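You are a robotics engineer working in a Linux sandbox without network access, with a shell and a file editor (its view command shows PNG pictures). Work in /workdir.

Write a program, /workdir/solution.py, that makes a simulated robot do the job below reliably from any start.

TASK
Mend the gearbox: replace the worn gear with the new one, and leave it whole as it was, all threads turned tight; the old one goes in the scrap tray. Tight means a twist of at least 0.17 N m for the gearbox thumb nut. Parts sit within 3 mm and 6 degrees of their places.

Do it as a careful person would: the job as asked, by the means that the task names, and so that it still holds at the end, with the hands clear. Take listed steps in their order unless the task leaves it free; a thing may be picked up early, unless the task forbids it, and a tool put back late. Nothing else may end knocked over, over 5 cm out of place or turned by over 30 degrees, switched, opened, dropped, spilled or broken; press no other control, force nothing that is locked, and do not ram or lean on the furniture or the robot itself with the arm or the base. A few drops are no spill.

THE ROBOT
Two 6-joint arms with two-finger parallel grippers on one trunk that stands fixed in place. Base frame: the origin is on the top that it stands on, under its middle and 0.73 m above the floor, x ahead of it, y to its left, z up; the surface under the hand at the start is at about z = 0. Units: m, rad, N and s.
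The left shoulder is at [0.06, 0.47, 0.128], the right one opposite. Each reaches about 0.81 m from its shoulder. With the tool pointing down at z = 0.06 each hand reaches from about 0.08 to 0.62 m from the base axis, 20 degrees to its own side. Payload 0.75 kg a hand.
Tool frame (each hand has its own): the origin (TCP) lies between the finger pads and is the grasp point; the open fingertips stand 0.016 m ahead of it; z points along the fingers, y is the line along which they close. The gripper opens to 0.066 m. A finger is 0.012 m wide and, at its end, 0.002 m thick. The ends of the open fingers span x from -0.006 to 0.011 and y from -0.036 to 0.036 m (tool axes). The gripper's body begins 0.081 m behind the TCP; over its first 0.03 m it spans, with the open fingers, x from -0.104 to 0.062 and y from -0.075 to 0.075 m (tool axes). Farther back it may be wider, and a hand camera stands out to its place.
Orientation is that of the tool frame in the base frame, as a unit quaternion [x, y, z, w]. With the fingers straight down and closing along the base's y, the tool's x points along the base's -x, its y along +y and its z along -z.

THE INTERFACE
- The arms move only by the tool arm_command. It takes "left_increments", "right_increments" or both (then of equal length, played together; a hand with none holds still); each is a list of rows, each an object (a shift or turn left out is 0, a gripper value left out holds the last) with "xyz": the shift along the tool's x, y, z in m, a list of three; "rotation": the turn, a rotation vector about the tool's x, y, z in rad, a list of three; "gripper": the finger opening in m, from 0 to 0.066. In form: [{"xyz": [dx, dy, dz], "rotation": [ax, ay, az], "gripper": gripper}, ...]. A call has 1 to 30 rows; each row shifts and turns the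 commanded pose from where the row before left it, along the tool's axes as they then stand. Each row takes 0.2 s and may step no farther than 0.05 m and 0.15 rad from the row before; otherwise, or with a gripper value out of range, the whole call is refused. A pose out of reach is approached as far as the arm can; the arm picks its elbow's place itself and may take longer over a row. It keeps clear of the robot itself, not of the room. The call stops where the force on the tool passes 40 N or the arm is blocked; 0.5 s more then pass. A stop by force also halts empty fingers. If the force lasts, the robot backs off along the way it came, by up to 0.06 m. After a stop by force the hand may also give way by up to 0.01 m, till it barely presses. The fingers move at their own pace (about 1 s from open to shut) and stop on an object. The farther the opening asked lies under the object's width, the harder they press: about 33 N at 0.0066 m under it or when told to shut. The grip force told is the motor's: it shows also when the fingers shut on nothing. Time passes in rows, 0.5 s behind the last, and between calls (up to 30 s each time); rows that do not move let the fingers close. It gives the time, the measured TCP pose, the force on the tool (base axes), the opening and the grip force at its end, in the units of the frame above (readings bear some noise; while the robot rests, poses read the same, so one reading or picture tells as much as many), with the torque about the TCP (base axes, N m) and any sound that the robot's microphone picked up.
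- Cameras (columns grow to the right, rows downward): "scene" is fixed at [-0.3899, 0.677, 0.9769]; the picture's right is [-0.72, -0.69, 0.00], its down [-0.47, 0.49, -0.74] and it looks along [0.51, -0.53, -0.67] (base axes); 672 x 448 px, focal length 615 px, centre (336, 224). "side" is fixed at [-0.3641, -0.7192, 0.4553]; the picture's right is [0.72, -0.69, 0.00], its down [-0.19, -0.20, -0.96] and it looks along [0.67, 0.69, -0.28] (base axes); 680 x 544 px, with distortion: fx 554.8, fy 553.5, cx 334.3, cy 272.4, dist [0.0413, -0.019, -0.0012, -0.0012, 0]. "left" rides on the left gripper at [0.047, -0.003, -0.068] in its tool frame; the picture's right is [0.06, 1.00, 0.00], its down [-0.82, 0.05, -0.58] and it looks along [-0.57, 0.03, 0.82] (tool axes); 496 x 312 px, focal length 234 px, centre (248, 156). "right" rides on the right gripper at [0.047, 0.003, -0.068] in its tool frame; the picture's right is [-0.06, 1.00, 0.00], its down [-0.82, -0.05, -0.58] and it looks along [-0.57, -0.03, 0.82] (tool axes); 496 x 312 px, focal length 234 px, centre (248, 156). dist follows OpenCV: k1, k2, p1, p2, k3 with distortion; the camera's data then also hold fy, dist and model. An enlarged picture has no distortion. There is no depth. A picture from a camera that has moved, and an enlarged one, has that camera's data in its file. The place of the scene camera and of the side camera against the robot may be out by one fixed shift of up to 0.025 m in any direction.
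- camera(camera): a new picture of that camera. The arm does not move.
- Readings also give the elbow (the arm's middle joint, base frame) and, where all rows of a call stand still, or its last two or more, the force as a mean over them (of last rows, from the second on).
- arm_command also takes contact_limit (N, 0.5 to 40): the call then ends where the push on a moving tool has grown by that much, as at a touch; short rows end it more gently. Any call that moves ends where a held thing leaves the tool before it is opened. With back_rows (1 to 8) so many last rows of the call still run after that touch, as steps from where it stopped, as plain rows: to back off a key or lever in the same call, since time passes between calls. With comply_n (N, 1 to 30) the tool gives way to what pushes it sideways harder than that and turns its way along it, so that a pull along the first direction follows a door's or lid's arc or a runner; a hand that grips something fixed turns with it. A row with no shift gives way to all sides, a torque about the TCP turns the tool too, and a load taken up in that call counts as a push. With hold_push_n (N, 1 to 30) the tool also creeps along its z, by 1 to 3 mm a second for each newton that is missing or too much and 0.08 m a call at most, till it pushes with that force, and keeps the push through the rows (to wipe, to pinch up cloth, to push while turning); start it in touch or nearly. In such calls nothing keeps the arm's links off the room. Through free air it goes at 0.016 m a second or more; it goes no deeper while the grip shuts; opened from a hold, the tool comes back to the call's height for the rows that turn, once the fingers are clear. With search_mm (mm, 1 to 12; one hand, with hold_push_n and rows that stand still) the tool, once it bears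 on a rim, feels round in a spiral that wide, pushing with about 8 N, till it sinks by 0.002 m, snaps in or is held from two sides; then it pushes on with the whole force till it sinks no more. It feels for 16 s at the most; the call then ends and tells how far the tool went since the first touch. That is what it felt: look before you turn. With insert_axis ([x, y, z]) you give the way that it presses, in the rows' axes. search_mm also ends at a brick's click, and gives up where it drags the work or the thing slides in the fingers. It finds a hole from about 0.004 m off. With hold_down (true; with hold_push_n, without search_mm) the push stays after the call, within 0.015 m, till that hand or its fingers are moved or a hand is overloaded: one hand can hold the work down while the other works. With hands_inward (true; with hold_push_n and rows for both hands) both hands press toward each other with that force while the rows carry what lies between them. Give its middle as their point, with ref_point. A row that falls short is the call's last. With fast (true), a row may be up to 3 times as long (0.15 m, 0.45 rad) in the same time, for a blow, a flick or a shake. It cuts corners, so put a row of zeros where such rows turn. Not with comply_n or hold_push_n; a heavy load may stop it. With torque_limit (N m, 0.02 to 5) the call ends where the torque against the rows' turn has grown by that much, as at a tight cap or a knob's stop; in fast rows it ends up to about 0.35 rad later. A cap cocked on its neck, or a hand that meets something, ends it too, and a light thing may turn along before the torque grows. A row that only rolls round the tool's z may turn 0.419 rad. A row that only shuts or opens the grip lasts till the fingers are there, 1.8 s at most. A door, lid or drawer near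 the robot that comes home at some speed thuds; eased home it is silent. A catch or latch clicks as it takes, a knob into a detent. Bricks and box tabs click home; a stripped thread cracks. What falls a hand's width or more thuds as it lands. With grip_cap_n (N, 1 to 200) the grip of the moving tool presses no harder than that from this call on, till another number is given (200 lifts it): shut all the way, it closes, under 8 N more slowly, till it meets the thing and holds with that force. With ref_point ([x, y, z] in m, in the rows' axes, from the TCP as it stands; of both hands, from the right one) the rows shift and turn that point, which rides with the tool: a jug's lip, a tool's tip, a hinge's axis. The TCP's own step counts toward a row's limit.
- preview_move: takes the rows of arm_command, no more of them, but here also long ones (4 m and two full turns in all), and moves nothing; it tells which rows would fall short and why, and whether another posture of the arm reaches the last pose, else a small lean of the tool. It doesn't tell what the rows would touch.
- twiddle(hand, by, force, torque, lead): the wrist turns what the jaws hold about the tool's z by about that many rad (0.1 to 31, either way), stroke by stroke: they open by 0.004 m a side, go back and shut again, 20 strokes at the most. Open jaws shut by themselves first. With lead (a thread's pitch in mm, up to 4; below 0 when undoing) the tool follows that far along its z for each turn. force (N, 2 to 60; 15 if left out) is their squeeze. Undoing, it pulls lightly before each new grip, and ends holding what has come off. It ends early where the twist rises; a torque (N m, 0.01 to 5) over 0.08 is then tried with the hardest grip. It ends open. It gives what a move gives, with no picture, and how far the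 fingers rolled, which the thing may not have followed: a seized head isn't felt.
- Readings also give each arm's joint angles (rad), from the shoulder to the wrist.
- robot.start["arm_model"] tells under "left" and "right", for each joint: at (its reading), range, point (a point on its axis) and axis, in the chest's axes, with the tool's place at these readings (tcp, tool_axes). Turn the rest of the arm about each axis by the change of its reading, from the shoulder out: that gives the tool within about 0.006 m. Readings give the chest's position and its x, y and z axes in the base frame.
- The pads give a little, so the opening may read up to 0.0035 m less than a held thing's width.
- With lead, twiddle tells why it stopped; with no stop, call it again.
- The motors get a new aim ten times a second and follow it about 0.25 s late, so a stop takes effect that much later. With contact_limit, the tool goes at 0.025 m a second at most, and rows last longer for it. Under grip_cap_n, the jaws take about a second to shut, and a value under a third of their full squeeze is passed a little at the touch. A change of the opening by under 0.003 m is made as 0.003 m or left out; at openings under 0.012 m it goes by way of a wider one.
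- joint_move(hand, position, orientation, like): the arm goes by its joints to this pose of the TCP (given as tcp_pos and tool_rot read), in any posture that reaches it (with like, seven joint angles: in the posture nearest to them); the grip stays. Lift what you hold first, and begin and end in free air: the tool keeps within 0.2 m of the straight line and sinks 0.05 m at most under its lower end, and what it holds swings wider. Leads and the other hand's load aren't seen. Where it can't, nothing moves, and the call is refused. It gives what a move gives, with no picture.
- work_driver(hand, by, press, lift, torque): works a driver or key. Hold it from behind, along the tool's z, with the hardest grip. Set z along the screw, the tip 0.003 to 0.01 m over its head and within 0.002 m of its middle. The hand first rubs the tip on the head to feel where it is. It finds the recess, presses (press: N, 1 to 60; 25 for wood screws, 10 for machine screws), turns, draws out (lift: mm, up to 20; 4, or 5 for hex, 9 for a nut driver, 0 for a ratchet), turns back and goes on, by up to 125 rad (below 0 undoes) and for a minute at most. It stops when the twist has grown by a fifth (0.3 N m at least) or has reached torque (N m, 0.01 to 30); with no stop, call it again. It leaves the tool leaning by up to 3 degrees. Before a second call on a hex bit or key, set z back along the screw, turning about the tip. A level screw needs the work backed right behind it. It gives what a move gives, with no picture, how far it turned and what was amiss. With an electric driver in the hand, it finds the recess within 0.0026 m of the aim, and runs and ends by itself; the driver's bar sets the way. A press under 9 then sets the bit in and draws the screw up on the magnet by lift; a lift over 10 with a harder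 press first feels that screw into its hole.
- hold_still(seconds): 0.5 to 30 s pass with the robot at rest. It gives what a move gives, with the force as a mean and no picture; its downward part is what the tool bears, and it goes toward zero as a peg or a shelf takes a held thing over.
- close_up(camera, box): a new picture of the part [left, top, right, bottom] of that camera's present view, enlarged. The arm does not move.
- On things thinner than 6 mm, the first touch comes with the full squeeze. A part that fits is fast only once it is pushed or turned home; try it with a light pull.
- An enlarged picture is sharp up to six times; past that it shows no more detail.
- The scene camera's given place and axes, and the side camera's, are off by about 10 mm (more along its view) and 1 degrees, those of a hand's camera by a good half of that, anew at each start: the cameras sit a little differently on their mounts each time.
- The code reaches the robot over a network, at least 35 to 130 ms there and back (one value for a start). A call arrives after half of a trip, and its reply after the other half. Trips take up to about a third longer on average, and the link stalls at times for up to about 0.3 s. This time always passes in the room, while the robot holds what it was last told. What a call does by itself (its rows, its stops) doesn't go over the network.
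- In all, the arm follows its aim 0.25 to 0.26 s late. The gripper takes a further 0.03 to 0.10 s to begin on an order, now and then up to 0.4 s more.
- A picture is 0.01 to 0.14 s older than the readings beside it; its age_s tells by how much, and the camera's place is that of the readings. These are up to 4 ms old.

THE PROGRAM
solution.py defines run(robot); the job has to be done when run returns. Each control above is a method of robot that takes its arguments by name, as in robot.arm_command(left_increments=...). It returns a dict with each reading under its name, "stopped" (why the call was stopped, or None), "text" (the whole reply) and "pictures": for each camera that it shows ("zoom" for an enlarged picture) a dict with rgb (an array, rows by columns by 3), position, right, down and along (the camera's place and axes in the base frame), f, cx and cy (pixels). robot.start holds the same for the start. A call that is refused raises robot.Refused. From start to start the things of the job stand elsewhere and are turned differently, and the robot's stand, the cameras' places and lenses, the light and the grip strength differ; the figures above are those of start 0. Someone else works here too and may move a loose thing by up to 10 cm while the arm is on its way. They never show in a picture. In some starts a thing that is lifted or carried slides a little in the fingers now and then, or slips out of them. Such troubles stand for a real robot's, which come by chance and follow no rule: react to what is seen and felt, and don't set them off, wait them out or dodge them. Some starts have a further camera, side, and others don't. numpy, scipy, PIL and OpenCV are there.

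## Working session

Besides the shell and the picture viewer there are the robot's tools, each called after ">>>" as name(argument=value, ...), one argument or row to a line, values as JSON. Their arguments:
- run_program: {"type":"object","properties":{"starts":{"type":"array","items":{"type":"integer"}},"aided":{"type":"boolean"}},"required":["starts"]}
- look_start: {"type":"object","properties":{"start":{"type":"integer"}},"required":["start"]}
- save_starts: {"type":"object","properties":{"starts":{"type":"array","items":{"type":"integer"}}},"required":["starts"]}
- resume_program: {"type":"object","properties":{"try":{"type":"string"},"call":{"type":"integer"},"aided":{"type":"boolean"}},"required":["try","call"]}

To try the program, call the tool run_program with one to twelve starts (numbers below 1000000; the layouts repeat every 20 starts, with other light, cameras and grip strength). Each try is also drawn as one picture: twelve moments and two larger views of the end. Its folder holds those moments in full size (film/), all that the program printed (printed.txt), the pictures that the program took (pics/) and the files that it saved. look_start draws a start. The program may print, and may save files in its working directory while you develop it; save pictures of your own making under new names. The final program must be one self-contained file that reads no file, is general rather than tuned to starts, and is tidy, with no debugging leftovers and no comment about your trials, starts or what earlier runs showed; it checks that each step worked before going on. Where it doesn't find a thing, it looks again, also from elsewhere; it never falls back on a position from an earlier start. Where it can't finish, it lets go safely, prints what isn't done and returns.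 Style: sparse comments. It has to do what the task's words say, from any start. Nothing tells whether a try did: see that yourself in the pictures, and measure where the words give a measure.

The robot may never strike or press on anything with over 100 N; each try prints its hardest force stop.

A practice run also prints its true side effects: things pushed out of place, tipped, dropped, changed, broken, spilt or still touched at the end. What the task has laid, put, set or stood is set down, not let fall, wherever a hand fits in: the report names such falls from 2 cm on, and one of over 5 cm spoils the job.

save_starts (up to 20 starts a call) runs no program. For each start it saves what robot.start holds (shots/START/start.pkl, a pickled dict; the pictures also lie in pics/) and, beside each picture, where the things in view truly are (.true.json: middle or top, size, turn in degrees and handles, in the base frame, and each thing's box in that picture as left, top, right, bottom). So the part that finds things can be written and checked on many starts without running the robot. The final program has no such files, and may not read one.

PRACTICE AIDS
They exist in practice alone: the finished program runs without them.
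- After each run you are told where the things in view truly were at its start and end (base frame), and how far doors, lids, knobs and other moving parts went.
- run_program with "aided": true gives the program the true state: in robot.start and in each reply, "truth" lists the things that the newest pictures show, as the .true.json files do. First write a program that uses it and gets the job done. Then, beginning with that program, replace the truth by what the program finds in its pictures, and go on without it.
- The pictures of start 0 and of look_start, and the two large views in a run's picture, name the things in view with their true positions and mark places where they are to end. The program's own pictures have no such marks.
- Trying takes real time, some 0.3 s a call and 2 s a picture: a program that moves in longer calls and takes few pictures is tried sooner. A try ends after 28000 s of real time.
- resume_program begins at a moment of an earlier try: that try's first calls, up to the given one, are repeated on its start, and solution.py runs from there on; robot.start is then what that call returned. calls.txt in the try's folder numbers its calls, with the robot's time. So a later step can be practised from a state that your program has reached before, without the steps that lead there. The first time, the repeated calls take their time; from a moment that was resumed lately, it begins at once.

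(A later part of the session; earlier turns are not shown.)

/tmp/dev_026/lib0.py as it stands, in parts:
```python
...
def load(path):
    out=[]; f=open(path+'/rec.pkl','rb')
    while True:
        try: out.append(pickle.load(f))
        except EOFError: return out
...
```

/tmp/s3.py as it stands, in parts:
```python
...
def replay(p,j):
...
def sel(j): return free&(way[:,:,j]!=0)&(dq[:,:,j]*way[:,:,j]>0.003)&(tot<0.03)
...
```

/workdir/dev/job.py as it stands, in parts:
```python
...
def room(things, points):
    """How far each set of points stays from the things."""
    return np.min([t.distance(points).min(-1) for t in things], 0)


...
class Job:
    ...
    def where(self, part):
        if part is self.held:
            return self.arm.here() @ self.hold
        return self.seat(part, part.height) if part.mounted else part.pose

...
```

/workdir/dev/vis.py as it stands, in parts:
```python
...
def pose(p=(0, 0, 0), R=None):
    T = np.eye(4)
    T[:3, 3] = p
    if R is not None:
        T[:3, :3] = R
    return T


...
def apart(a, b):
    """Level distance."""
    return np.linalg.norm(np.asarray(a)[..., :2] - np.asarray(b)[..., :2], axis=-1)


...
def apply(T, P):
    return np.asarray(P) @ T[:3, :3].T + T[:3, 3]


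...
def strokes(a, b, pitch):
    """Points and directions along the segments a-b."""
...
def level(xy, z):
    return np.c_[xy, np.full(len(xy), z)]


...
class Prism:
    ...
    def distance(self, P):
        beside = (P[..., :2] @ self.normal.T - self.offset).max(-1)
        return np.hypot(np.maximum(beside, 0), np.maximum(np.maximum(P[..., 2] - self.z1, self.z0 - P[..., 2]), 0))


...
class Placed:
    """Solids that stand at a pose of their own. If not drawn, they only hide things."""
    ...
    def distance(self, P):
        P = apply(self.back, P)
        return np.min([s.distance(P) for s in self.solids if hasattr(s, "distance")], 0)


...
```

```bash
cd /workdir; cat > /tmp/s5.py <<'E'
import pickle,numpy as np,re
np.set_printoptions(precision=1,suppress=True,linewidth=200)
D=pickle.load(open('/tmp/jobs.pkl','rb')); R={}
for (run,side),rows in D.items():
    L=open('/workdir/runs/%s/log.txt'%run).read().split('\n')
    for r in rows:
        if r.get('enter'):
            sh=np.array([float(x) for x in r['line'].split('short')[1].split(']')[0].replace('[','').split()])
            e=r['J']@sh; i=L.index(r['line']); name=r['nxt'].split()[1]; h=float(re.findall(r'-?\d+\.\d+',r['nxt'])[0])
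            if name=='thumb':
                nx=[l for l in L[i:i+30] if l.startswith(('PULL','TROUBLE'))][0]
                ok=nx.startswith('PULL') and 'None' not in nx and float(nx.split('seen')[1].split()[0])<7.55
            else: ok=h<(12 if name=='bridge' else 31.8)
            R.setdefault(name,[]).append((round(np.hypot(*e[:2]),1),ok,h,run[4:]))
for k,v in R.items():
    print(k,len(v),'ok',np.array(sorted(x[0] for x in v if x[1])),'\n  bad',[x for x in v if not x[1]])
E
python3 /tmp/s5.py | sed 's/np.float64//g'
```

```text
new 42 ok [0.2 0.2 0.2 0.3 0.3 0.3 0.3 0.3 0.4 0.4 0.4 0.4 0.4 0.5 0.5 0.5 0.5 0.5 0.5 0.5 0.6 0.6 0.6 0.6 0.6 0.7 0.8 0.8 0.8 0.8 1.  1.  1.1 1.1 1.1 1.8] 
  bad [((1.7), False, 36.3, 'start123'), ((2.7), False, 36.4, 'start125'), ((2.0), False, 36.4, 'start132'), ((3.5), False, 34.1, 'start139'), ((3.3), False, 34.9, 'start164'), ((1.8), False, 35.6, 'start164')]
middle 36 ok [0.1 0.1 0.1 0.1 0.1 0.1 0.2 0.2 0.2 0.2 0.2 0.3 0.3 0.4 0.4 0.4 0.4 0.4 0.4 0.4 0.4 0.5 0.5 0.5 0.5 0.5 0.5 0.5 0.5 0.5 0.6 0.6 0.7 0.9 1. ] 
  bad [((2.0), False, 36.0, 'start165')]
bridge 38 ok [0.1 0.2 0.4 0.4 0.4 0.4 0.5 0.5 0.5 0.5 0.5 0.5 0.6 0.6 0.6 0.6 0.7 0.7 0.7 0.7 0.7 0.7 0.7 0.8 0.8 0.8 0.8 0.9 0.9 1.  1.1 1.1 1.1 1.2 1.7] 
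  bad [((2.5), False, 16.1, 'start163'), ((1.8), False, 15.9, 'start163'), ((1.4), False, 15.8, 'start163')]
thumb 72 ok [0.1 0.1 0.1 0.2 0.2 0.2 0.2 0.2 0.2 0.2 0.3 0.3 0.3 0.3 0.4 0.4 0.4 0.4 0.4 0.4 0.4 0.4 0.4 0.4 0.4 0.4 0.5 0.5 0.5 0.5 0.5 0.5 0.5 0.5 0.5 0.6 0.6 0.6 0.6 0.7 0.7 0.7 0.7 0.7 0.7 0.7 0.7 0.7 0.7
 0.8 0.8 0.8 0.8 0.8 0.8 0.8 0.8 0.9 0.9 0.9 0.9 0.9 1.  1.2 1.2 1.2 1.2 1.5 2. ] 
  bad [((2.7), False, 7.2, 'start133'), ((1.8), False, 6.4, 'start130'), ((3.7), False, 6.6, 'start167')]
```

```bash
cd /workdir; cat > /tmp/s6.py <<'E'
exec(open('/tmp/s3.py').read().split('PLAY=[')[0])
def ev(name,f):
    o=[]
    for j in range(6):
        E=replay(f(j),j); m=sel(j); o.append('%.2f/%.1f'%(E[m].std(),np.percentile(np.abs(E[m]),99)))
    print(name,o)
P=[3,16,7,5,7,5]
ev('now     ',lambda j:[P[j],.3*P[j],.4,10,0,.02*P[j],.3*P[j],.8,30,0,2*P[j]])
for P in ([3,17.5,8.5,4,4.5,3],[3,17.5,8.2,3,3.5,2]):
  print(P)
  for sp,qp in ((1,.1),(1.5,.2),(1.5,.4)):
    for q0,q2,r0 in ((.8,0,1),(.8,20,1),(.8,20,1.5),(1,20,2),(.8,20,3)):
        ev('%s %s %s %s %s'%(sp,qp,q0,q2,r0),lambda j:[P[j],sp,q0,10,q2,qp,0,r0,30,4,2*P[j]])
E
python3 /tmp/s6.py
```

```text
now      ['2.46/7.5', '4.07/12.9', '4.59/13.0', '3.43/10.2', '3.70/9.8', '4.11/11.6']
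[3, 17.5, 8.5, 4, 4.5, 3]
1 0.1 0.8 0 1 ['2.35/6.6', '3.98/12.3', '4.57/13.1', '3.22/8.8', '3.73/9.8', '4.07/11.6']
1 0.1 0.8 20 1 ['2.29/6.2', '3.99/12.3', '4.70/13.4', '2.67/6.5', '3.78/10.5', '4.08/10.9']
1 0.1 0.8 20 1.5 ['2.23/6.2', '3.92/11.6', '4.62/13.3', '2.63/6.6', '3.70/10.2', '3.99/10.9']
1 0.1 1 20 2 ['2.20/6.1', '3.90/11.6', '4.58/13.2', '2.65/6.7', '3.68/10.1', '3.95/11.1']
1 0.1 0.8 20 3 ['2.17/5.9', '3.87/11.6', '4.48/12.8', '2.70/7.0', '3.59/9.9', '3.92/10.7']
1.5 0.2 0.8 0 1 ['2.57/7.9', '3.95/12.1', '4.57/12.7', '3.31/10.3', '3.72/9.8', '4.07/11.6']
1.5 0.2 0.8 20 1 ['2.37/6.3', '3.97/12.6', '4.70/13.3', '2.67/7.0', '3.78/10.6', '4.06/10.3']
1.5 0.2 0.8 20 1.5 ['2.31/6.2', '3.91/12.0', '4.61/13.0', '2.62/6.8', '3.69/10.4', '3.97/10.4']
1.5 0.2 1 20 2 ['2.29/6.1', '3.89/11.8', '4.57/13.1', '2.63/6.7', '3.66/10.1', '3.93/10.6']
1.5 0.2 0.8 20 3 ['2.26/6.1', '3.86/11.7', '4.47/12.9', '2.66/6.7', '3.58/9.9', '3.89/10.8']
1.5 0.4 0.8 0 1 ['2.66/8.4', '3.92/12.1', '4.59/12.5', '3.38/10.9', '3.71/9.9', '4.11/11.4']
1.5 0.4 0.8 20 1 ['2.39/6.6', '3.93/11.9', '4.71/13.3', '2.70/7.2', '3.77/10.6', '4.08/10.2']
1.5 0.4 0.8 20 1.5 ['2.34/6.6', '3.88/12.0', '4.62/13.0', '2.65/7.0', '3.69/10.0', '3.99/10.2']
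1.5 0.4 1 20 2 ['2.32/6.5', '3.86/11.6', '4.58/12.6', '2.64/6.9', '3.66/10.0', '3.94/10.6']
1.5 0.4 0.8 20 3 ['2.29/6.3', '3.84/11.3', '4.47/12.5', '2.67/7.0', '3.57/9.7', '3.90/10.8']
[3, 17.5, 8.2, 3, 3.5, 2]
1 0.1 0.8 0 1 ['2.35/6.6', '3.98/12.3', '4.57/13.1', '3.22/8.9', '3.70/9.8', '4.05/11.6']
1 0.1 0.8 20 1 ['2.29/6.2', '3.99/12.3', '4.70/13.3', '2.67/6.6', '3.75/10.3', '4.05/10.8']
1 0.1 0.8 20 1.5 ['2.23/6.2', '3.92/11.6', '4.62/13.3', '2.62/6.6', '3.66/10.0', '3.95/10.8']
1 0.1 1 20 2 ['2.20/6.1', '3.90/11.6', '4.58/13.1', '2.63/6.6', '3.63/9.9', '3.90/11.0']
1 0.1 0.8 20 3 ['2.17/5.9', '3.87/11.6', '4.49/12.6', '2.65/6.9', '3.52/9.7', '3.85/11.4']
1.5 0.2 0.8 0 1 ['2.57/7.9', '3.95/12.1', '4.57/12.7', '3.32/10.6', '3.70/9.8', '4.07/11.6']
1.5 0.2 0.8 20 1 ['2.37/6.3', '3.97/12.6', '4.70/13.3', '2.70/7.1', '3.76/10.4', '4.06/10.3']
1.5 0.2 0.8 20 1.5 ['2.31/6.2', '3.91/12.0', '4.61/13.0', '2.64/6.8', '3.67/10.1', '3.96/10.6']
1.5 0.2 1 20 2 ['2.29/6.1', '3.89/11.8', '4.57/13.1', '2.64/6.7', '3.64/9.9', '3.92/10.9']
1.5 0.2 0.8 20 3 ['2.26/6.1', '3.86/11.7', '4.47/12.9', '2.66/6.8', '3.54/9.7', '3.88/10.9']
1.5 0.4 0.8 0 1 ['2.66/8.4', '3.92/12.1', '4.59/12.5', '3.39/11.2', '3.71/9.9', '4.11/11.4']
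1.5 0.4 0.8 20 1 ['2.39/6.6', '3.93/11.9', '4.71/13.3', '2.73/7.4', '3.76/10.3', '4.09/10.6']
1.5 0.4 0.8 20 1.5 ['2.34/6.6', '3.88/12.0', '4.62/13.0', '2.67/7.0', '3.67/9.9', '4.00/10.4']
1.5 0.4 1 20 2 ['2.32/6.5', '3.86/11.6', '4.58/12.6', '2.66/6.9', '3.64/9.9', '3.95/10.6']
1.5 0.4 0.8 20 3 ['2.29/6.3', '3.84/11.3', '4.48/12.6', '2.69/7.0', '3.54/9.8', '3.91/10.9']
```

```bash
cd /workdir; cat dev/slips.py; for d in runs/01[89]_* runs/02[0468]_*; do if [ -f $d/log.txt ]; then grep -H -E "TROUBLE.*(left|lost|missed)" $d/log.txt | cut -c1-200; else grep -H -E "left" $d/printed.txt | cut -c1-200; fi; done
```

```text
import sys,glob
sys.path.insert(0,'/workdir/dev')
from ana import *
for p in sorted(sum((glob.glob('/workdir/runs/%s*/log.txt'%b) for b in sys.argv[1:]),[])):
    L=open(p).read().split('\n')
    for i,l in enumerate(L):
        if 'STOP' in l and 'left the tool' in l:
            t=float(l.split()[1]); step=[x for x in L[:i] if x.startswith('=== STEP')][-1].split('call')[0]
            rec=loadall(p[:-7]+'rec.pkl'); r=[x for x in rec if x[2].get('clock')==t and x[2].get('stopped')][0]; side='left' if 'left hand' in l else 'right'
            print(p[14:26],step,t,r[2][side+'_tcp_pos'],len(list(r[1].values())[0]),l.split('stopped')[1][:12],[x for x in L[:i] if x.startswith(('GRIP','PULL'))][-1][:30],r[2]['text'][-150:].replace('\n',' ') if 0 else '')
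            print('    ',[x for x in L[i:] if x.startswith(' see')][0][:200])
runs/018_start67/log.txt:TROUBLE 451.2 stopped in row 9 (left hand): the arm was blocked
runs/019_start88/log.txt:TROUBLE 261.3 stopped in row 14 (right hand): the held thing left the tool
runs/019_start97/log.txt:TROUBLE 378.5 stopped in row 5 (right hand): the held thing left the tool
runs/019_start98/log.txt:TROUBLE 357.5 stopped in row 4 (right hand): the held thing left the tool
runs/020_start110/printed.txt:Trying again: stopped in row 11 (left hand): the held thing left the tool
runs/020_start111/printed.txt:Trying again: stopped in row 8 (right hand): the held thing left the tool
runs/020_start111/printed.txt:Trying again: stopped in row 7 (right hand): the held thing left the tool
runs/020_start111/printed.txt:Trying again: stopped in row 8 (right hand): the held thing left the tool
runs/020_start111/printed.txt:Trying again: stopped in row 8 (right hand): the held thing left the tool
runs/020_start115/printed.txt:Trying again: stopped in row 3 (left hand): the force on the tool passed its limit at 44 N (the readings are from after the stop)
runs/020_start115/printed.txt:Trying again: stopped in row 3 (left hand): the force on the tool passed its limit at 46 N (the readings are from after the stop)
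runs/020_start115/printed.txt:Trying again: stopped in row 3 (left hand): the force on the tool passed its limit at 45 N (the readings are from after the stop)
runs/024_start134/log.txt:TROUBLE 286.0 stopped in row 7 (right hand): the held thing left the tool
runs/026_start130/log.txt:TROUBLE 270.2 stopped in row 5 (left hand): the held thing left the tool
runs/026_start132/log.txt:TROUBLE 267.9 stopped in row 8 (right hand): the held thing left the tool
runs/028_start167/log.txt:TROUBLE 491.0 stopped in row 13 (left hand): the force on the tool passed its limit at 40 N (the readings are from after the stop)
```

```bash
cd /workdir; python3 dev/slips.py 019 024 026; for r in 019_start88 019_start97 019_start98 024_start134 026_start132; do echo "## $r"; grep -v -E "went|settle" runs/$r/log.txt | grep -B5 -A4 "TROUBLE.*left the tool" | cut -c1-190; done; cat runs/020_start110/printed.txt; ls runs/020_start110
```

```text
019_start88/ === STEP 3 take off the bridge  261.3 [0.3671, -0.0855, 0.0458] 14  in row 14 ( GRIP bridge 254.8 0.0272 [ 0.1 
      see  130_bridge r 271.0 0.49 135 col 1.00 moved [-3.5 -0.4  4.6  3.3 -4.9 -0.3] at [371.5 -67.3   4.3] tilt 6.0 [([0.366, -0.066, 0.013], 0)]
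019_start97/ === STEP 7 fit the middle gear  378.5 [0.252, -0.217, 0.1591] 15  in row 5 (r GRIP middle gear 375.1 0.0145  
      see  213_middle r 383.3 0.67 179 col 1.00 moved [-0.1 -0.2 -0.2  0.2 -0.  -0.4] at [ 264.3 -217.8    9.2] tilt 0.2 [([0.268, -0.223, 0.024], 0)]
019_start98/ === STEP 7 fit the middle gear  357.5 [0.2047, -0.2223, 0.0598] 4  in row 4 (r GRIP middle gear 356.1 0.0144  
      see  203_middle r 364.8 0.58 156 col 1.00 moved [-1.   0.1  1.2  0.4 -0.4  0.2] at [ 203.8 -220.2    7.8] tilt 0.5 [([0.208, -0.224, 0.024], 0)]
024_start134 === STEP 4 take off the middle gear  286.0 [0.1828, -0.1192, 0.1184] 9  in row 7 (r GRIP middle gear 283.7 0.0144  
      see  155_middle r 291.1 0.69 168 col 1.00 moved [ 0.1  0.3  0.5 -0.1 -0.1  0.9] at [ 179.7 -118.    42.7] tilt 0.1 [([0.175, -0.114, 0.058], 0)]
026_start130 === STEP 3 take off the bridge  270.2 [0.375, 0.0857, 0.133] 14  in row 5 (l GRIP bridge 265.5 0.0273 [-0.4 
      see  143_bridge l 282.4 0.37 84 col 0.88 moved [ 2.7 10.9 26.6  4.9 -0.  -1.8] at [471.  278.1 -17.4] tilt 5.0 [([0.326, 0.035, 0.077], 0)]
026_start132 === STEP 4 take off the middle gear  267.9 [0.2747, -0.0152, 0.1204] 9  in row 8 (r GRIP middle gear 265.4 0.0144  
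      see  140_middle r 273.0 0.63 147 col 1.00 moved [ 1.  -0.2 -0.2 -0.1 -0.3 -1.6] at [275.4 -14.6  43.4] tilt 0.3 [([0.275, -0.016, 0.058], 0)]
## 019_start88
=== STEP 3 take off the bridge call 115 clock 244.1 real 430
 look 117 r 247.5 0.84 227 surprise [-0.4  0.7 -1.4 -0.   0.1 -0.4] at [ -1.1 -18.5 131.4] G [227.8 -67.8  -0.6] m [ 0.9 -0.1  0.1 -0. ]
 look 119 r 250.2 0.82 214 surprise [ 0.  -0.2 -0.3  0.2 -0.1  0.2] at [  0.4 -17.8  91.4] G [227.8 -67.7  -0.5] m [ 1.  -0.1  0.1 -0. ]
GRIP bridge 254.8 0.0272 [ 0.1 -0.   0.7  1.4 -1.3  2. ]
    STOP 261.3 stopped in row 14 (right hand): the held thing left the tool; the commanded pose is now the measured one
TROUBLE 261.3 stopped in row 14 (right hand): the held thing left the tool
candidates bridge [([0.383, -0.077], 1.28), ([0.383, -0.056], 1.18), ([0.383, -0.098], 1.08)]
 look 130 r 271.0 0.69 116 surprise [ 1.3 -1.  -0.6 -0.1  0.9 -0.3] at [ 84.8 -95.1 177. ] G [227.9 -67.7  -0.6] m [ 0.9 -0.1  0.1 -0. ]
candidates bridge [([0.369, -0.07], 1.56), ([0.369, -0.091], 1.17), ([0.369, -0.049], 1.17)]
 see  130_bridge r 271.0 0.49 135 col 1.00 moved [-3.5 -0.4  4.6  3.3 -4.9 -0.3] at [371.5 -67.3   4.3] tilt 6.0 [([0.366, -0.066, 0.013], 0)]
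## 019_start97
=== STEP 7 fit the middle gear call 197 clock 363.7 real 557
 see  199_middle r 367.4 0.68 179 col 1.00 moved [0.1 0.1 0.2 0.3 0.1 0.3] at [ 251.9 -220.1    8.1] tilt 0.3 [([0.256, -0.225, 0.024], 0)]
 see  201_middle r 369.9 0.69 147 col 0.90 moved [ 0.4 -0.3 -0.1  0.6  0.   0.2] at [ 252.  -220.4    8.2] tilt 0.6 [([0.256, -0.225, 0.024], 0)]
GRIP middle gear 375.1 0.0145 [ 0.4  0.3 -1.3 -7.3  6.5  2.7]
    STOP 378.5 stopped in row 5 (right hand): the held thing left the tool; the commanded pose is now the measured one
TROUBLE 378.5 stopped in row 5 (right hand): the held thing left the tool
candidates middle gear [([0.267, -0.213], 1.78), ([0.249, -0.223], 0.5), ([0.284, -0.223], 0.41)]
 look 212 r 383.3 0.49 281 surprise [ 0.6  0.9  1.1 -0.3  0.3 -0.1] at [-123.5 -238.6  181.9] G [322.6 -60.6  -0.4] m [ 1.2 -0.   0.  -0. ]
candidates middle gear [([0.264, -0.218], 1.9), ([0.244, -0.223], 0.46), ([0.364, -0.258], 0.31)]
 see  213_middle r 383.3 0.67 179 col 1.00 moved [-0.1 -0.2 -0.2  0.2 -0.  -0.4] at [ 264.3 -217.8    9.2] tilt 0.2 [([0.268, -0.223, 0.024], 0)]
## 019_start98
=== STEP 7 fit the middle gear call 188 clock 346.2 real 566
 see  190_middle r 349.8 0.60 158 col 1.00 moved [-0.3  0.   0.   0.4 -0.3 -0.1] at [ 203.2 -220.5    8.7] tilt 0.5 [([0.208, -0.225, 0.024], 0)]
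 see  192_middle r 352.2 0.57 118 col 0.85 moved [ 0.7  0.1 -0.1  0.4 -0.2  0.3] at [ 202.9 -221.3    8.7] tilt 0.5 [([0.208, -0.225, 0.024], 0)]
GRIP middle gear 356.1 0.0144 [-0.4 -0.4 -0.6 -4.  -0.2  1.7]
    STOP 357.5 stopped in row 4 (right hand): the held thing left the tool; the commanded pose is now the measured one
TROUBLE 357.5 stopped in row 4 (right hand): the held thing left the tool
candidates middle gear [([0.192, -0.208], 1.39), ([0.202, 0.124], 0.59), ([0.177, -0.191], 0.56)]
 look 202 r 364.8 0.47 273 surprise [ 0.8 -0.8 -3.3 -0.1 -0.7 -0.1] at [ -52.5 -214.2  179.4] G [221.8 -60.9   0. ] m [ 0.8  0.1 -0.2  0.2]
candidates middle gear [([0.203, -0.221], 1.96), ([0.183, -0.224], 0.41), ([0.198, -0.241], 0.32)]
 see  203_middle r 364.8 0.58 156 col 1.00 moved [-1.   0.1  1.2  0.4 -0.4  0.2] at [ 203.8 -220.2    7.8] tilt 0.5 [([0.208, -0.224, 0.024], 0)]
## 024_start134
=== STEP 4 take off the middle gear call 142 clock 273.4 real 591
 look 144 r 277.3 0.64 195 surprise [-0.4 -0.2  0.1 -0.1  0.2 -0. ] at [  0.3  -1.2 124.2] G [ 180.2 -118.1    0.5] m [ 0.8 -0.1 -0.1  0.2]
 look 146 r 280.2 0.62 181 surprise [ 0.4  0.1  0.3  0.1 -0.1 -0.1] at [ 1.3 -0.7 82.9] G [ 180.3 -117.9    0.5] m [ 0.8 -0.1 -0.1  0.2]
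GRIP middle gear 283.7 0.0144 [ 0.1 -0.3  0.3 -4.9  1.3  1.3]
    STOP 286.0 stopped in row 7 (right hand): the held thing left the tool; the commanded pose is now the measured one
TROUBLE 286.0 stopped in row 7 (right hand): the held thing left the tool
 look 154 r 291.1 0.57 195 surprise [-0.4  0.3 -0.4 -0.4 -0.   0.2] at [ -0.1  -0.1 129. ] G [ 180.2 -117.9    0.5] m [ 0.8 -0.1 -0.1  0.2]
 see  155_middle r 291.1 0.69 168 col 1.00 moved [ 0.1  0.3  0.5 -0.1 -0.1  0.9] at [ 179.7 -118.    42.7] tilt 0.1 [([0.175, -0.114, 0.058], 0)]
 look 157 r 293.9 0.62 186 surprise [ 0.2 -0.2  0.1  0.1  0.1  0. ] at [ -0.    0.1 124.3] G [ 180.1 -117.9    0.5] m [ 0.8 -0.1 -0.1  0.2]
 look 159 r 296.8 0.62 182 surprise [ 0.3  0.1  0.4  0.2 -0.1 -0.1] at [-0.2  0.2 84.4] G [ 180.1 -117.9    0.5] m [ 0.8 -0.1 -0.1  0.2]
## 026_start132
=== STEP 4 take off the middle gear call 126 clock 254.7 real 528
 look 128 r 258.6 0.51 123 surprise [ 0.  -0.1  0.2 -0.2  0.3 -0. ] at [ -0.6  -0.6 121.6] G [275.2 -14.   -0. ] m [ 0.8 -0.1  0.1 -0.1]
 look 130 r 261.3 0.54 123 surprise [ 0.3 -0.3  0.5  0.4 -0.1 -0. ] at [-0.1  1.  85.4] G [275.2 -13.9  -0.1] m [ 0.8 -0.1  0.1 -0.1]
GRIP middle gear 265.4 0.0144 [-0.1  0.2  0.2  0.5  0.7  2.9]
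    STOP 267.9 stopped in row 8 (right hand): the held thing left the tool; the commanded pose is now the measured one
TROUBLE 267.9 stopped in row 8 (right hand): the held thing left the tool
 look 139 r 273.0 0.48 134 surprise [-0.1 -0.2 -0.6 -0.4  0.   0.1] at [ -0.6  -0.7 127.6] G [275.2 -13.8  -0. ] m [ 0.8 -0.1  0.1 -0.1]
 see  140_middle r 273.0 0.63 147 col 1.00 moved [ 1.  -0.2 -0.2 -0.1 -0.3 -1.6] at [275.4 -14.6  43.4] tilt 0.3 [([0.275, -0.016, 0.058], 0)]
 look 142 r 275.8 0.50 118 surprise [-0.2  0.2 -0.  -0.3 -0.  -0.1] at [  0.6   0.5 124.3] G [275.2 -13.7  -0. ] m [ 0.8 -0.1  0.1 -0.1]
 look 144 r 278.7 0.54 123 surprise [ 0.3  0.1  0.5  0.4 -0.   0. ] at [-0.5 -0.3 86. ] G [275.2 -13.7  -0. ] m [ 0.8 -0.1  0.1 -0.1]
Trying again: stopped in row 11 (left hand): the held thing left the tool
Trying again: the thumb nut is not where it was
The gearbox is mended.
calls.txt
film
film.png
pics
printed.txt
solution.py
```

```bash
cd /workdir; grep -v -E "went|settle" runs/028_start162/log.txt | head -40 | cut -c1-200; cat runs/02[468]_*/log.txt | grep "^ look" | awk '{print int($5*20)/20}' | sort -n | uniq -c
```

```text
=== STEP 0 find the tray and the new gear call 0 clock 0.0 real 1
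FINGERS left 0.77 [  4.2  -1.5 -10.4]
FINGERS right 0.84 [-7.1  2.7  3.2]
scene gearbox [ 0.1394 -0.1193] 0.622173550797282
hand gearbox [ 0.1786 -0.1033] 0.6084925269229768
 look 014 r 18.2 0.70 297 surprise [ 0.9  6.  -1.7 -1.2  0.2 -0. ] at [  -2.  -123.3  178.5] G [ 178.6 -103.3   -3.3] m [0. 0. 0. 0.]
candidates scrap tray [([0.139, 0.055, 0.009], 1.56), ([0.167, 0.053, 0.009], 0.82), ([0.118, 0.056, 0.009], 0.8)]
FINGERS left 0.86 [  4.2  -1.4 -10.5]
 look 022 l 32.4 0.70 267 surprise [22.7  9.  -3.5  1.   0.5 -1.5] at [-24.2 270.  181.8] G [ 177.8 -108.    -3.3] m [0. 0. 0. 0.]
candidates scrap tray [([0.176, 0.063, 0.009], 1.84), ([0.155, 0.071, 0.009], 1.08), ([0.176, 0.084, 0.009], 1.06)]
 see  022_scrap l 32.4 0.76 136 col 0.86 moved [ 1.3 -1.7  5.2 -0.1  0.8 -0. ] at [173.9  64.1   3.8] tilt 0.8 [([0.175, 0.063, 0.02], 0)]
candidates new gear [([0.348, -0.098, 0.009], 0.85), ([0.359, 0.047, 0.009], 0.82), ([0.355, -0.023, 0.009], 0.79)]
 look 026 r 43.2 0.65 180 surprise [ 0.3 -1.2 -1.7 -0.   0.4 -0. ] at [112.5 -70.2 180.9] G [ 170.5 -110.9   -1.4] m [-0.2 -0.1 -0.  -0. ]
candidates new gear [([0.146, 0.022, 0.009], 0.7), ([0.146, 0.002, 0.009], 0.67), ([0.222, -0.052, 0.009], 0.63)]
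 look 029 l 50.8 0.44 23 surprise [-1.7 -2.1  1.7  0.   0.1 -0.2] at [118.3 249.  180.2] G [ 171.1 -110.9   -1.1] m [-0.4 -0.1 -0.  -0. ]
candidates new gear [([0.262, 0.136, 0.009], 0.68), ([0.282, 0.135, 0.009], 0.65), ([0.363, 0.187, 0.009], 0.62)]
 look 032 r 58.5 0.50 87 surprise [ 1.2 -0.7  0.6 -0.2 -0.2 -0.1] at [122.2  -0.4 178.8] G [ 170.4 -110.3   -0.9] m [-0.3  0.  -0.  -0. ]
candidates new gear [([0.234, -0.039, 0.009], 0.72), ([0.358, 0.099, 0.009], 0.69), ([0.314, 0.145, 0.009], 0.68)]
 look 034 r 61.6 0.55 88 surprise [-0.4 -0.1 -0.1  0.3  0.8  0.2] at [ 130.3 -140.3  178.8] G [ 170.7 -110.8   -0.7] m [-0.5 -0.  -0.  -0. ]
candidates new gear [([0.229, -0.037, 0.009], 0.8), ([0.232, -0.057, 0.009], 0.67), ([0.338, -0.356, 0.009], 0.63)]
 see  035_new r 61.6 0.06 4 col 0.84 moved [ 0.7 -1.2 -2.2  1.3 -1.2 -0.3] at [229.5 -38.3  11.2] tilt 1.8 [([0.267, -0.354, 0.015], 16)]
 look 037 r 65.3 0.34 34 surprise [-1.5  0.6  0.3 -0.3 -0.9 -0.3] at [147.6  20.3 179.7] G [ 170.9 -111.4   -0.6] m [-0.6 -0.  -0.  -0.1]
TROUBLE 65.3 the gearbox is not where it was
scene gearbox [ 0.1394 -0.1193] 0.6432579880436
hand gearbox [ 0.1695 -0.1114] 0.5818951108022035
 look 042 r 71.7 0.66 282 surprise [-1.1  0.2  0.5 -0.1 -0.5  0. ] at [   1.9 -115.9  180.5] G [ 169.5 -111.4   -0.5] m [-0.6 -0.  -0.  -0.1]
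candidates new gear [([0.346, -0.016, 0.009], 0.87), ([0.356, -0.066, 0.009], 0.84), ([0.348, -0.096, 0.009], 0.84)]
 look 045 r 77.6 0.52 92 surprise [ 0.5 -0.2 -0.2 -0.1  0.2 -0.1] at [117.5   3.2 180.5] G [ 170.3 -111.5   -0.5] m [-0.6 -0.  -0.  -0.1]
candidates new gear [([0.233, -0.039, 0.009], 0.71), ([0.359, 0.1, 0.009], 0.69), ([0.297, 0.108, 0.009], 0.68)]
 look 047 r 79.8 0.54 124 surprise [-0.   1.4  0.1 -0.4  0.1  0.1] at [121.1 -41.2 177.5] G [ 170.2 -111.4   -0.4] m [-0.6 -0.  -0.1 -0.1]
candidates new gear [([0.226, -0.04, 0.009], 0.73), ([0.141, 0.011, 0.009], 0.71), ([0.354, 0.094, 0.009], 0.71)]
 look 049 r 82.0 0.64 181 surprise [-0.3 -0.1 -0.7  0.2 -0.   0. ] at [111.7 -70.1 181.3] G [ 170.2 -111.6   -0.5] m [-0.6 -0.1 -0.1 -0.1]
candidates new gear [([0.144, 0.021, 0.009], 0.7), ([0.146, 0.001, 0.009], 0.66), ([0.226, -0.055, 0.009], 0.62)]
 look 051 r 85.1 0.36 35 surprise [-1.7  0.7  0.6 -0.1 -0.7 -0.2] at [148.3  21.1 178.7] G [ 170.1 -111.7   -0.4] m [-0.7 -0.1 -0.1 -0.1]
candidates new gear [([0.17, 0.141, 0.009], 0.76), ([0.223, -0.04, 0.009], 0.72), ([0.359, 0.102, 0.009], 0.7)]
 see  052_new r 85.1 0.04 5 col 0.94 moved [-0.5  1.8  2.8  0.5  4.9  0.2] at [168.4 142.2   6.2] tilt 4.9 [([0.267, -0.354, 0.015], 16)]
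 look 054 r 88.6 0.74 223 surprise [ 1.1 -0.5  0.7  0.3 -0.3  0.2] at [ -0.4   6.8 178.3] G [ 170.2 -111.7   -0.4] m [-0.6 -0.1 -0.1 -0.1]
candidates new gear [([0.187, 0.148, 0.009], 0.72), ([0.117, 0.143, 0.009], 0.7), ([0.167, 0.146, 0.009], 0.69)]
 look 056 r 92.5 0.56 97 surprise [-1.4 -0.7 -1.2  0.   0.3 -0.2] at [ 128.3 -141.7  182.7] G [ 170.4 -112.    -0.4] m [-0.8 -0.1 -0.1 -0.1]
candidates new gear [([0.228, -0.038, 0.009], 0.79), ([0.238, -0.055, 0.009], 0.65), ([0.337, -0.356, 0.009], 0.62)]
     13 0
      5 0.3
      7 0.35
     18 0.4
     42 0.45
     90 0.5
    142 0.55
    158 0.6
    181 0.65
    247 0.7
    363 0.75
    394 0.8
    182 0.85
      9 0.9
```

```bash
cd /workdir; for d in runs/02[468]_*; do echo -n "$(basename $d | cut -c10-):$(grep -m1 'STEP 1' $d/log.txt | sed 's/.*clock //' | cut -d. -f1) "; done; echo; cat dev/mock.py
```

```text
111:34 115:36 120:29 121:61 122:41 123:39 126:37 129:37 133:36 134:44 137:37 138:41 125:35 127:45 128:37 130:39 131:40 132:39 135:34 136:35 139:41 140:34 142:39 143:37 130:37 148:85 160:35 161:35 162:106 163:40 164:67 165:30 166:41 167:42 169:46 171:56 
"""Kinematic stand-in for logic, reach and clearance checks."""
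import sys,pickle,json,os; sys.path.insert(0,'/workdir/dev')
import devlog; devlog.show=lambda *a,**k:None; devlog.checkpoint=lambda j,i,n='':devlog.note('=== STEP',n,j.robot.t)
import job as JM, arm as AM
from job import *
class Mock:
    Refused=Exception
    def __init__(s,n):
        s.start=pickle.load(open(f'/workdir/shots/{n}/start.pkl','rb')); s.state={k:v for k,v in s.start.items() if k!='pictures'}; s.t=0; s.pics=0; s.calls=0
        s.C={h:pose(s.start[h+'_tcp_pos'],Rotation.from_quat(s.start[h+'_tool_rot']).as_matrix()) for h in('left','right')}
        s.truth={o['name']:o for o in json.load(open(f'/workdir/shots/{n}/pics/000_scene.true.json'))['things']}
        s.q=None; s.worst=[]; s.nut={}; s.minroom=(1,''); s.far=0
    def arm_command(s,torque_limit=None,**k):
        (key,rows),=k.items(); h=key.split('_')[0]; J=s.job; a=[x for x in J.arms if x.side==h][0]; q=a.q.copy(); stop=None; s.calls+=1
        assert 1<=len(rows)<=30
        for r in rows:
            x=np.r_[r.get('xyz',[0,0,0]),r.get('rotation',[0,0,0])].astype(float)
            assert np.linalg.norm(x[:3])<=.05 and np.linalg.norm(x[3:])<=(.419 if not x[:5].any() else .15),x
            s.C[h]=s.C[h]@step(x); q0=q; q=a.chain.solve(s.C[h],q); T=a.chain.forward(q)[0]; e=np.abs(miss(T,s.C[h])).max(); s.t+=.2
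            if e>2e-3: s.worst.append((round(s.t),round(e,3),np.round(T[:3,3],3)))
            s.far=max(s.far,apart(T[:3,3],a.shoulder))
            if 'gripper' in r:
                w=r['gripper']
                if w==0:
                    p=min((p for p in J.parts if p is not J.tray and not p.lost),key=lambda p:np.linalg.norm(apply(J.where(p),UP*p.grip)-T[:3,3])); w=p.width-.001; s.gripped=p
                else: s.gripped=None
                if len(r)==1: s.t+=.6
                s.state[h+'_width']=w
            p=getattr(s,'gripped',None)
            if p in J.nuts and not x[:5].any() and T[2,3]<.108:
                s.nut[p]=s.nut.get(p,0)+(q[5]-q0[5])/6.283*MM; s.nut[p]=min(s.nut[p],THREAD+1e-5)
                if torque_limit and s.nut[p]<0: stop='torque'; break
            if J.survey.case is not None:
                near=min((p for p in J.parts if not p.lost and p is not J.tray),key=lambda p:np.linalg.norm(J.where(p)[:3,3]-T[:3,3]))
                if apart(T[:3,3],J.survey.case[:3,3])>.1 or T[2,3]>.125:
                  if not near.mounted or T[2,3]>.125:
                    d=room(J.obstacles(J.held or near,J.tray),apply(T,hand_points(s.state[h+'_width'])))
                    if d<s.minroom[0]: s.minroom=(round(d,4),round(s.t),np.round(T[:3,3],3))
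        s.t+=.6
        j=np.zeros(7); j[JOINTS]=q*a.chain.sense
        s.state.update({h+'_tcp_pos':T[:3,3],h+'_tool_rot':Rotation.from_matrix(T[:3,:3]).as_quat(),h+'_joint angles':j,'stopped':stop,'clock':round(s.t,1),h+'_moment':[0,0,-s.nut.get(p,0)/MM*6.283*.5 if p in J.nuts else 0]})
        return dict(s.state)
class MJob(Job):
    def look(s): s.robot.pics+=1
    def see(s,part,guess,cov,view=None,enough=0):
        s.robot.pics+=view is None and bool(part.teeth or not(s.held is part or part.mounted))
        if part in s.nuts and cov[0,0]<(.5*MM)**2 and cov[2,2]>(2*MM)**2:
            h=s.robot.nut[part]; return s.seat(part,h+(.004 if h>THREAD else 0))
        return guess
    def overview(s): return None
    def find_gearbox(s):
        g=np.array(s.robot.truth['bearing bridge']['centre'])*[1,1,0]; s.survey.case=pose(g)
        next(s.lookouts([g])); s.survey.restart(pose(g)); s.case_lost=False
    def hunt(s,part):
        if part is s.tray: T=s.survey.case@pose((0,.178,.009))
        else: o=s.robot.truth['new gear']; T=pose(np.array(o['centre'])-[0,0,.0095],turn([o['tilt']*DEG,0,0]))
        next(s.lookouts([T[:3,3]])); part.pose,part.lost=T,False
    def lay(s,T):
        s.robot.laid.append('%s:%s(%d,%d)'%(s.arm.side[0],s.held.name.split()[0],*((inv(s.survey.case)@T)[:2,3]*1e3))); Job.lay(s,T)
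AM.PLAY[:]=1e-5
Arm.picture=lambda s:None
Arm.see_fingers=lambda s:setattr(s,"sureness",1)
if __name__=='__main__':
    os.chdir('/tmp')
    for n in map(int,sys.argv[1:]) if sys.argv[1:] else range(20):
        open('log.txt','w'); r=Mock(n); r.laid=[]; J=r.job=MJob(r); J.work()
        print(n,'t',round(r.t),'calls',r.calls,'pics',r.pics,'far %.3f'%r.far,'room',r.minroom,'short',r.worst[:2],' '.join(r.laid))
```

```bash
cd /workdir; cat dev/ana.py | head -30; for d in runs/01[89]_* runs/02[468]_*; do [ -f $d/log.txt ] && grep -v -E "went|settle|candid" $d/log.txt | awk -v D=$(basename $d) '/TROUBLE.*not where/{s=$0; p=prev; getline; while($0 !~ /^ see/ && $0 !~ /STEP/){ if(getline<=0) break; if ($0 ~ /^ look/) g=$0}; sub(/.*G /,"",g); sub(/ m .*/,"",g); t=$0; sub(/.* at /,"",t); sub(/.* at /,"",p); sub(/tilt.*/,"",p); print D, substr(s,8,30), "was",p,"G",g,"now",t} {prev=$0}' | cut -c1-230; done
```

```text
import sys,pickle; sys.path.insert(0,'/workdir/dev')
from job import *
def loadall(p):
    out=[]; f=open(p,'rb')
    while True:
        try: out.append(pickle.load(f))
        except EOFError: return out
def seen(run):
    rec={r[3]:r for r in loadall(f'/workdir/runs/{run}/rec.pkl')}
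    S=loadall(f'/workdir/runs/{run}/seen/all.pkl')
    for s in S:
        n=s['n']
        while not (rec[n][2].get('pictures')): n-=1
        p=rec[n][2]['pictures']; s['pic']=p['zoom'] if 'zoom' in p else p[s['side']]; s['truth']=rec[n][2].get('truth'); s['run']=run
    return S,rec
def crop(s,shape=None,X=None,size=600,span=.022,mid=(0,0,.01),gamma=.5,cover=True):
    v=View(s['pic']); X=s['X'] if X is None else X
    c=apply(s['X'],mid); u=v.project(c); k=size/2/(span/c[2]*v.f)
    M=np.array([[k,0,size/2-k*u[0]],[0,k,size/2-k*u[1]]])
    im=cv2.warpAffine(v.rgb[:,:,::-1],M,(size,size),flags=cv2.INTER_CUBIC); im=(255*(im/255.)**gamma).astype(np.uint8)
    if shape:
        E=visible(v,X,shape,finger_cover(s['fingers'],s['width']) if cover else None)
        for p in v.project(apply(X,E[:,:3])): cv2.circle(im,tuple(np.round((M@np.r_[p,1])*8).astype(int)),10,(0,255,0),-1,cv2.LINE_AA,3)
    cv2.putText(im,'%s %d'%(s['run'][:3],s['n']),(4,16),0,.5,(0,255,255),1)
    return im
def sheet(ims,cols,out='/workdir/view/m.png'):
    while len(ims)%cols: ims.append(np.zeros_like(ims[0]))
    cv2.imwrite(out,np.vstack([np.hstack(ims[i:i+cols]) for i in range(0,len(ims),cols)]))
018_start62  309.0 the new gear is not whe was [-159.2 -205.9   25.3]  G  now [-144.1  -88.9   18.5] tilt 19.3 [([0.267, -0.354, 0.015], 15)]
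018_start62  328.0 the new gear is not whe was [-144.1  -88.9   18.5]  G  now [ 235.7 -337.4   18.8] tilt 18.5 [([0.267, -0.354, 0.015], 15)]
018_start62  356.9 the new gear is not whe was [  62.1 -305.2   18. ]  G  now [333.  103.2   8.2] tilt 2.5 [([0.267, -0.354, 0.015], 15)]
018_start62  390.3 the new gear is not whe was [  56.8 -305.6   17.3]  G [ 171.8 -113.7   -0.4] now [171.3  63.4  10.1] tilt 3.1 [([0.267, -0.354, 0.015], 15)]
018_start62  424.2 the new gear is not whe was [  58.9 -306.8   16.1]  G [ 171.8 -113.7   -0.4] now [170.9  63.1   9.4] tilt 3.4 [([0.267, -0.354, 0.015], 15)]
018_start62  470.9 the new gear is not whe was [  56.7 -303.1   17.7]  G [ 171.8 -113.7   -0.4] now TROUBLE 470.9 the new gear is not where it was
018_start63  381.1 the middle gear is not  was [ 211.6 -173.5    8.5]  G  now [ 154.1 -196.4    8.8] tilt 0.3 [([0.157, -0.2, 0.024], 0)]
018_start67  462.9 the gearbox is not wher was [ -2.4  85.5 128.6] G [ 178.2 -115.6    0.5] m [ 1.   0.  -0.2  0.2] G [206.8   7.   -9.4] now [221.1  94.2  86.2] tilt 0.2 [([0.22, 0.095, 0.095], 0), ([0.278, -0.113, 0.018], 0)]
018_start67  582.5 the thumb nut is not wh was [ 268.  -220.5    8.6]  G [206.8   7.   -9.4] now [ 279.4 -113.4   10.8] tilt 1.3 [([0.218, 0.096, 0.089], 0), ([0.278, -0.113, 0.018], 0)]
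018_start71  318.0 the new gear is not whe was [ 426.6 -287.5    9.2]  G  now [ 418.2 -341.9   10.4] tilt 0.5 [([0.416, -0.344, 0.019], 0)]
018_start76  346.7 the middle gear is not  was [ 178.  -174.     9.2]  G  now [ 100.1 -151.7    9.5] tilt 0.2 [([0.097, -0.151, 0.024], 0)]
018_start79  413.8 the bridge is not where was [423.2  66.8  10. ]  G  now [390.6  -2.8   5.3] tilt 5.9 [([0.39, -0.006, 0.013], 0)]
019_start84  404.6 the thumb nut is not wh was [259.9 156.3  10.2]  G  now [312.5 139.5  10.5] tilt 0.1 [([0.318, 0.138, 0.018], 0), ([0.175, -0.115, 0.018], 0)]
024_start111  343.7 the middle gear is not  was [ 276.7 -322.8    9.5]  G  now [ 192.1 -325.8    9.3] tilt 0.1 [([0.191, -0.327, 0.024], 0)]
024_start123  600.1 the thumb nut is not wh was [ 133.2 -154.3    9.3]  G  now [ 199.3 -191.1    7.8] tilt 1.4 [([0.223, 0.073, 0.089], 0), ([0.201, -0.193, 0.018], 0)]
024_start129  434.8 the thumb nut is not wh was [333.6  75.6  10. ]  G  now [379.6  21.4  10.6] tilt 0.7 [([0.381, 0.017, 0.018], 0), ([0.308, -0.203, 0.018], 0)]
024_start137  365.8 the new gear is not whe was [ 335.5 -209.     9. ]  G  now [ 241.  -227.2    9.5] tilt 0.2 [([0.244, -0.233, 0.019], 0)]
024_start138  396.7 the bridge is not where was [ 333.1 -139.     9. ]  G  now [ 381.7 -102.9   10.2] tilt 1.6 [([0.386, -0.106, 0.013], 0)]
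026_start130  287.2 the gearbox is not wher was [ -0.   -0.8 122.7] G [321.8  32.6  -0.1] m [ 1.2  0.2  0.4 -0.2] G [316.7  31.5  -0.1] now 
026_start139  365.4 the new gear is not whe was [190.  -52.3  10.2]  G [273.4  37.6  -0.3] now [198.8 -19.6   9.6] tilt 0.3 [([0.2, -0.023, 0.019], 0)]
028_start162  65.3 the gearbox is not where was [147.6  20.3 179.7] G [ 170.9 -111.4   -0.6] m [-0.6 -0.  -0.  -0.1] G [ 170.1 -111.7   -0.4] now [168.4 142.2   6.2] tilt 4.9 [([0.267, -0.354, 0.015], 16)]
028_start163  399.5 the bridge is not where was [324.7 -92.9   8.9]  G  now [379.5 -99.9  11.2] tilt 0.6 [([0.384, -0.099, 0.013], 0)]
028_start165  331.4 the new gear is not whe was [ 301.1 -215.8    6.6]  G  now [ 316.6 -195.5    8.5] tilt 0.4 [([0.315, -0.192, 0.019], 0)]
028_start167  368.0 the middle gear is not  was [ 240.9 -281.8    9.1]  G  now [ 330.8 -266.6    9.7] tilt 0.3 [([0.327, -0.268, 0.024], 0)]
```

```bash
cd /workdir; cat > /tmp/s7.py <<'E'
import sys,glob,re; sys.path.insert(0,'/workdir/dev')
from ana import *
for p in sorted(glob.glob('/workdir/runs/01[89]_*/log.txt')+glob.glob('/workdir/runs/02[468]_*/log.txt')):
    if 'start62' in p or 'start67' in p: continue
    L=[l for l in open(p).read().split('\n') if not l.startswith('    ')]
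    for i,l in enumerate(L):
        m=re.match(r'TROUBLE \S+ the (.*) is not where',l)
        if not m or m.group(1)=='gearbox': continue
        step_=[x for x in L[:i] if x.startswith('=== STEP')][-1].split()[2]
        job,n=pickle.load(open(p[:-7]+'cp_%s.pkl'%step_,'rb'))
        s=[x for x in L[i:] if x.startswith(' see')][0]
        at=np.array([float(x) for x in s.split(' at [')[1].split(']')[0].split()])*1e-3
        part=[x for x in job.parts if x.name==m.group(1)]
        part=part[0] if len(part)==1 else part[int(step_)-9]
        T=pose(at,job.survey.case[:3,:3]); rim=apply(T,strokes(level(part.rim,.008),level(np.roll(part.rim,-1,0),.008),.005)[:,:3])
        d={x.name:Placed(job.where(x),x.solids).distance(rim).min() for x in job.parts if x is not part and not x.mounted}
        d['case']=Placed(job.survey.case,[CASE[0]]).distance(rim).min(); d['motor']=Placed(job.survey.case,[MOTOR]).distance(rim).min(); d['pole']=room(POLE,rim)
        print(p[14:26],part.name,'moved %.0f'%(apart(at,part.pose[:3,3])*1e3),[(k,round(float(v)*1e3)) for k,v in sorted(d.items(),key=lambda kv:kv[1])[:2]])
E
python3 /tmp/s7.py
```

```text
018_start63/ middle gear moved 62 [('thumb nut', 11), ('case', 53)]
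018_start71/ new gear moved 55 [('thumb nut', 38), ('case', 79)]
018_start76/ middle gear moved 81 [('case', 18), ('pole', 99)]
018_start79/ bridge moved 78 [('motor', 15), ('case', 64)]
019_start84/ thumb nut moved 55 [('motor', 46), ('scrap tray', 83)]
024_start111 middle gear moved 85 [('case', 36), ('thumb nut', 130)]
024_start123 thumb nut moved 76 [('case', 61), ('pole', 211)]
024_start129 thumb nut moved 71 [('motor', 54), ('scrap tray', 102)]
024_start137 new gear moved 96 [('middle gear', 33), ('case', 43)]
024_start138 bridge moved 60 [('motor', 57), ('thumb nut', 85)]
026_start139 new gear moved 245 [('case', 13), ('thumb nut', 83)]
028_start163 bridge moved 56 [('motor', 70), ('case', 104)]
028_start165 new gear moved 31 [('thumb nut', 37), ('bridge', 55)]
028_start167 middle gear moved 91 [('bridge', 32), ('thumb nut', 37)]
```

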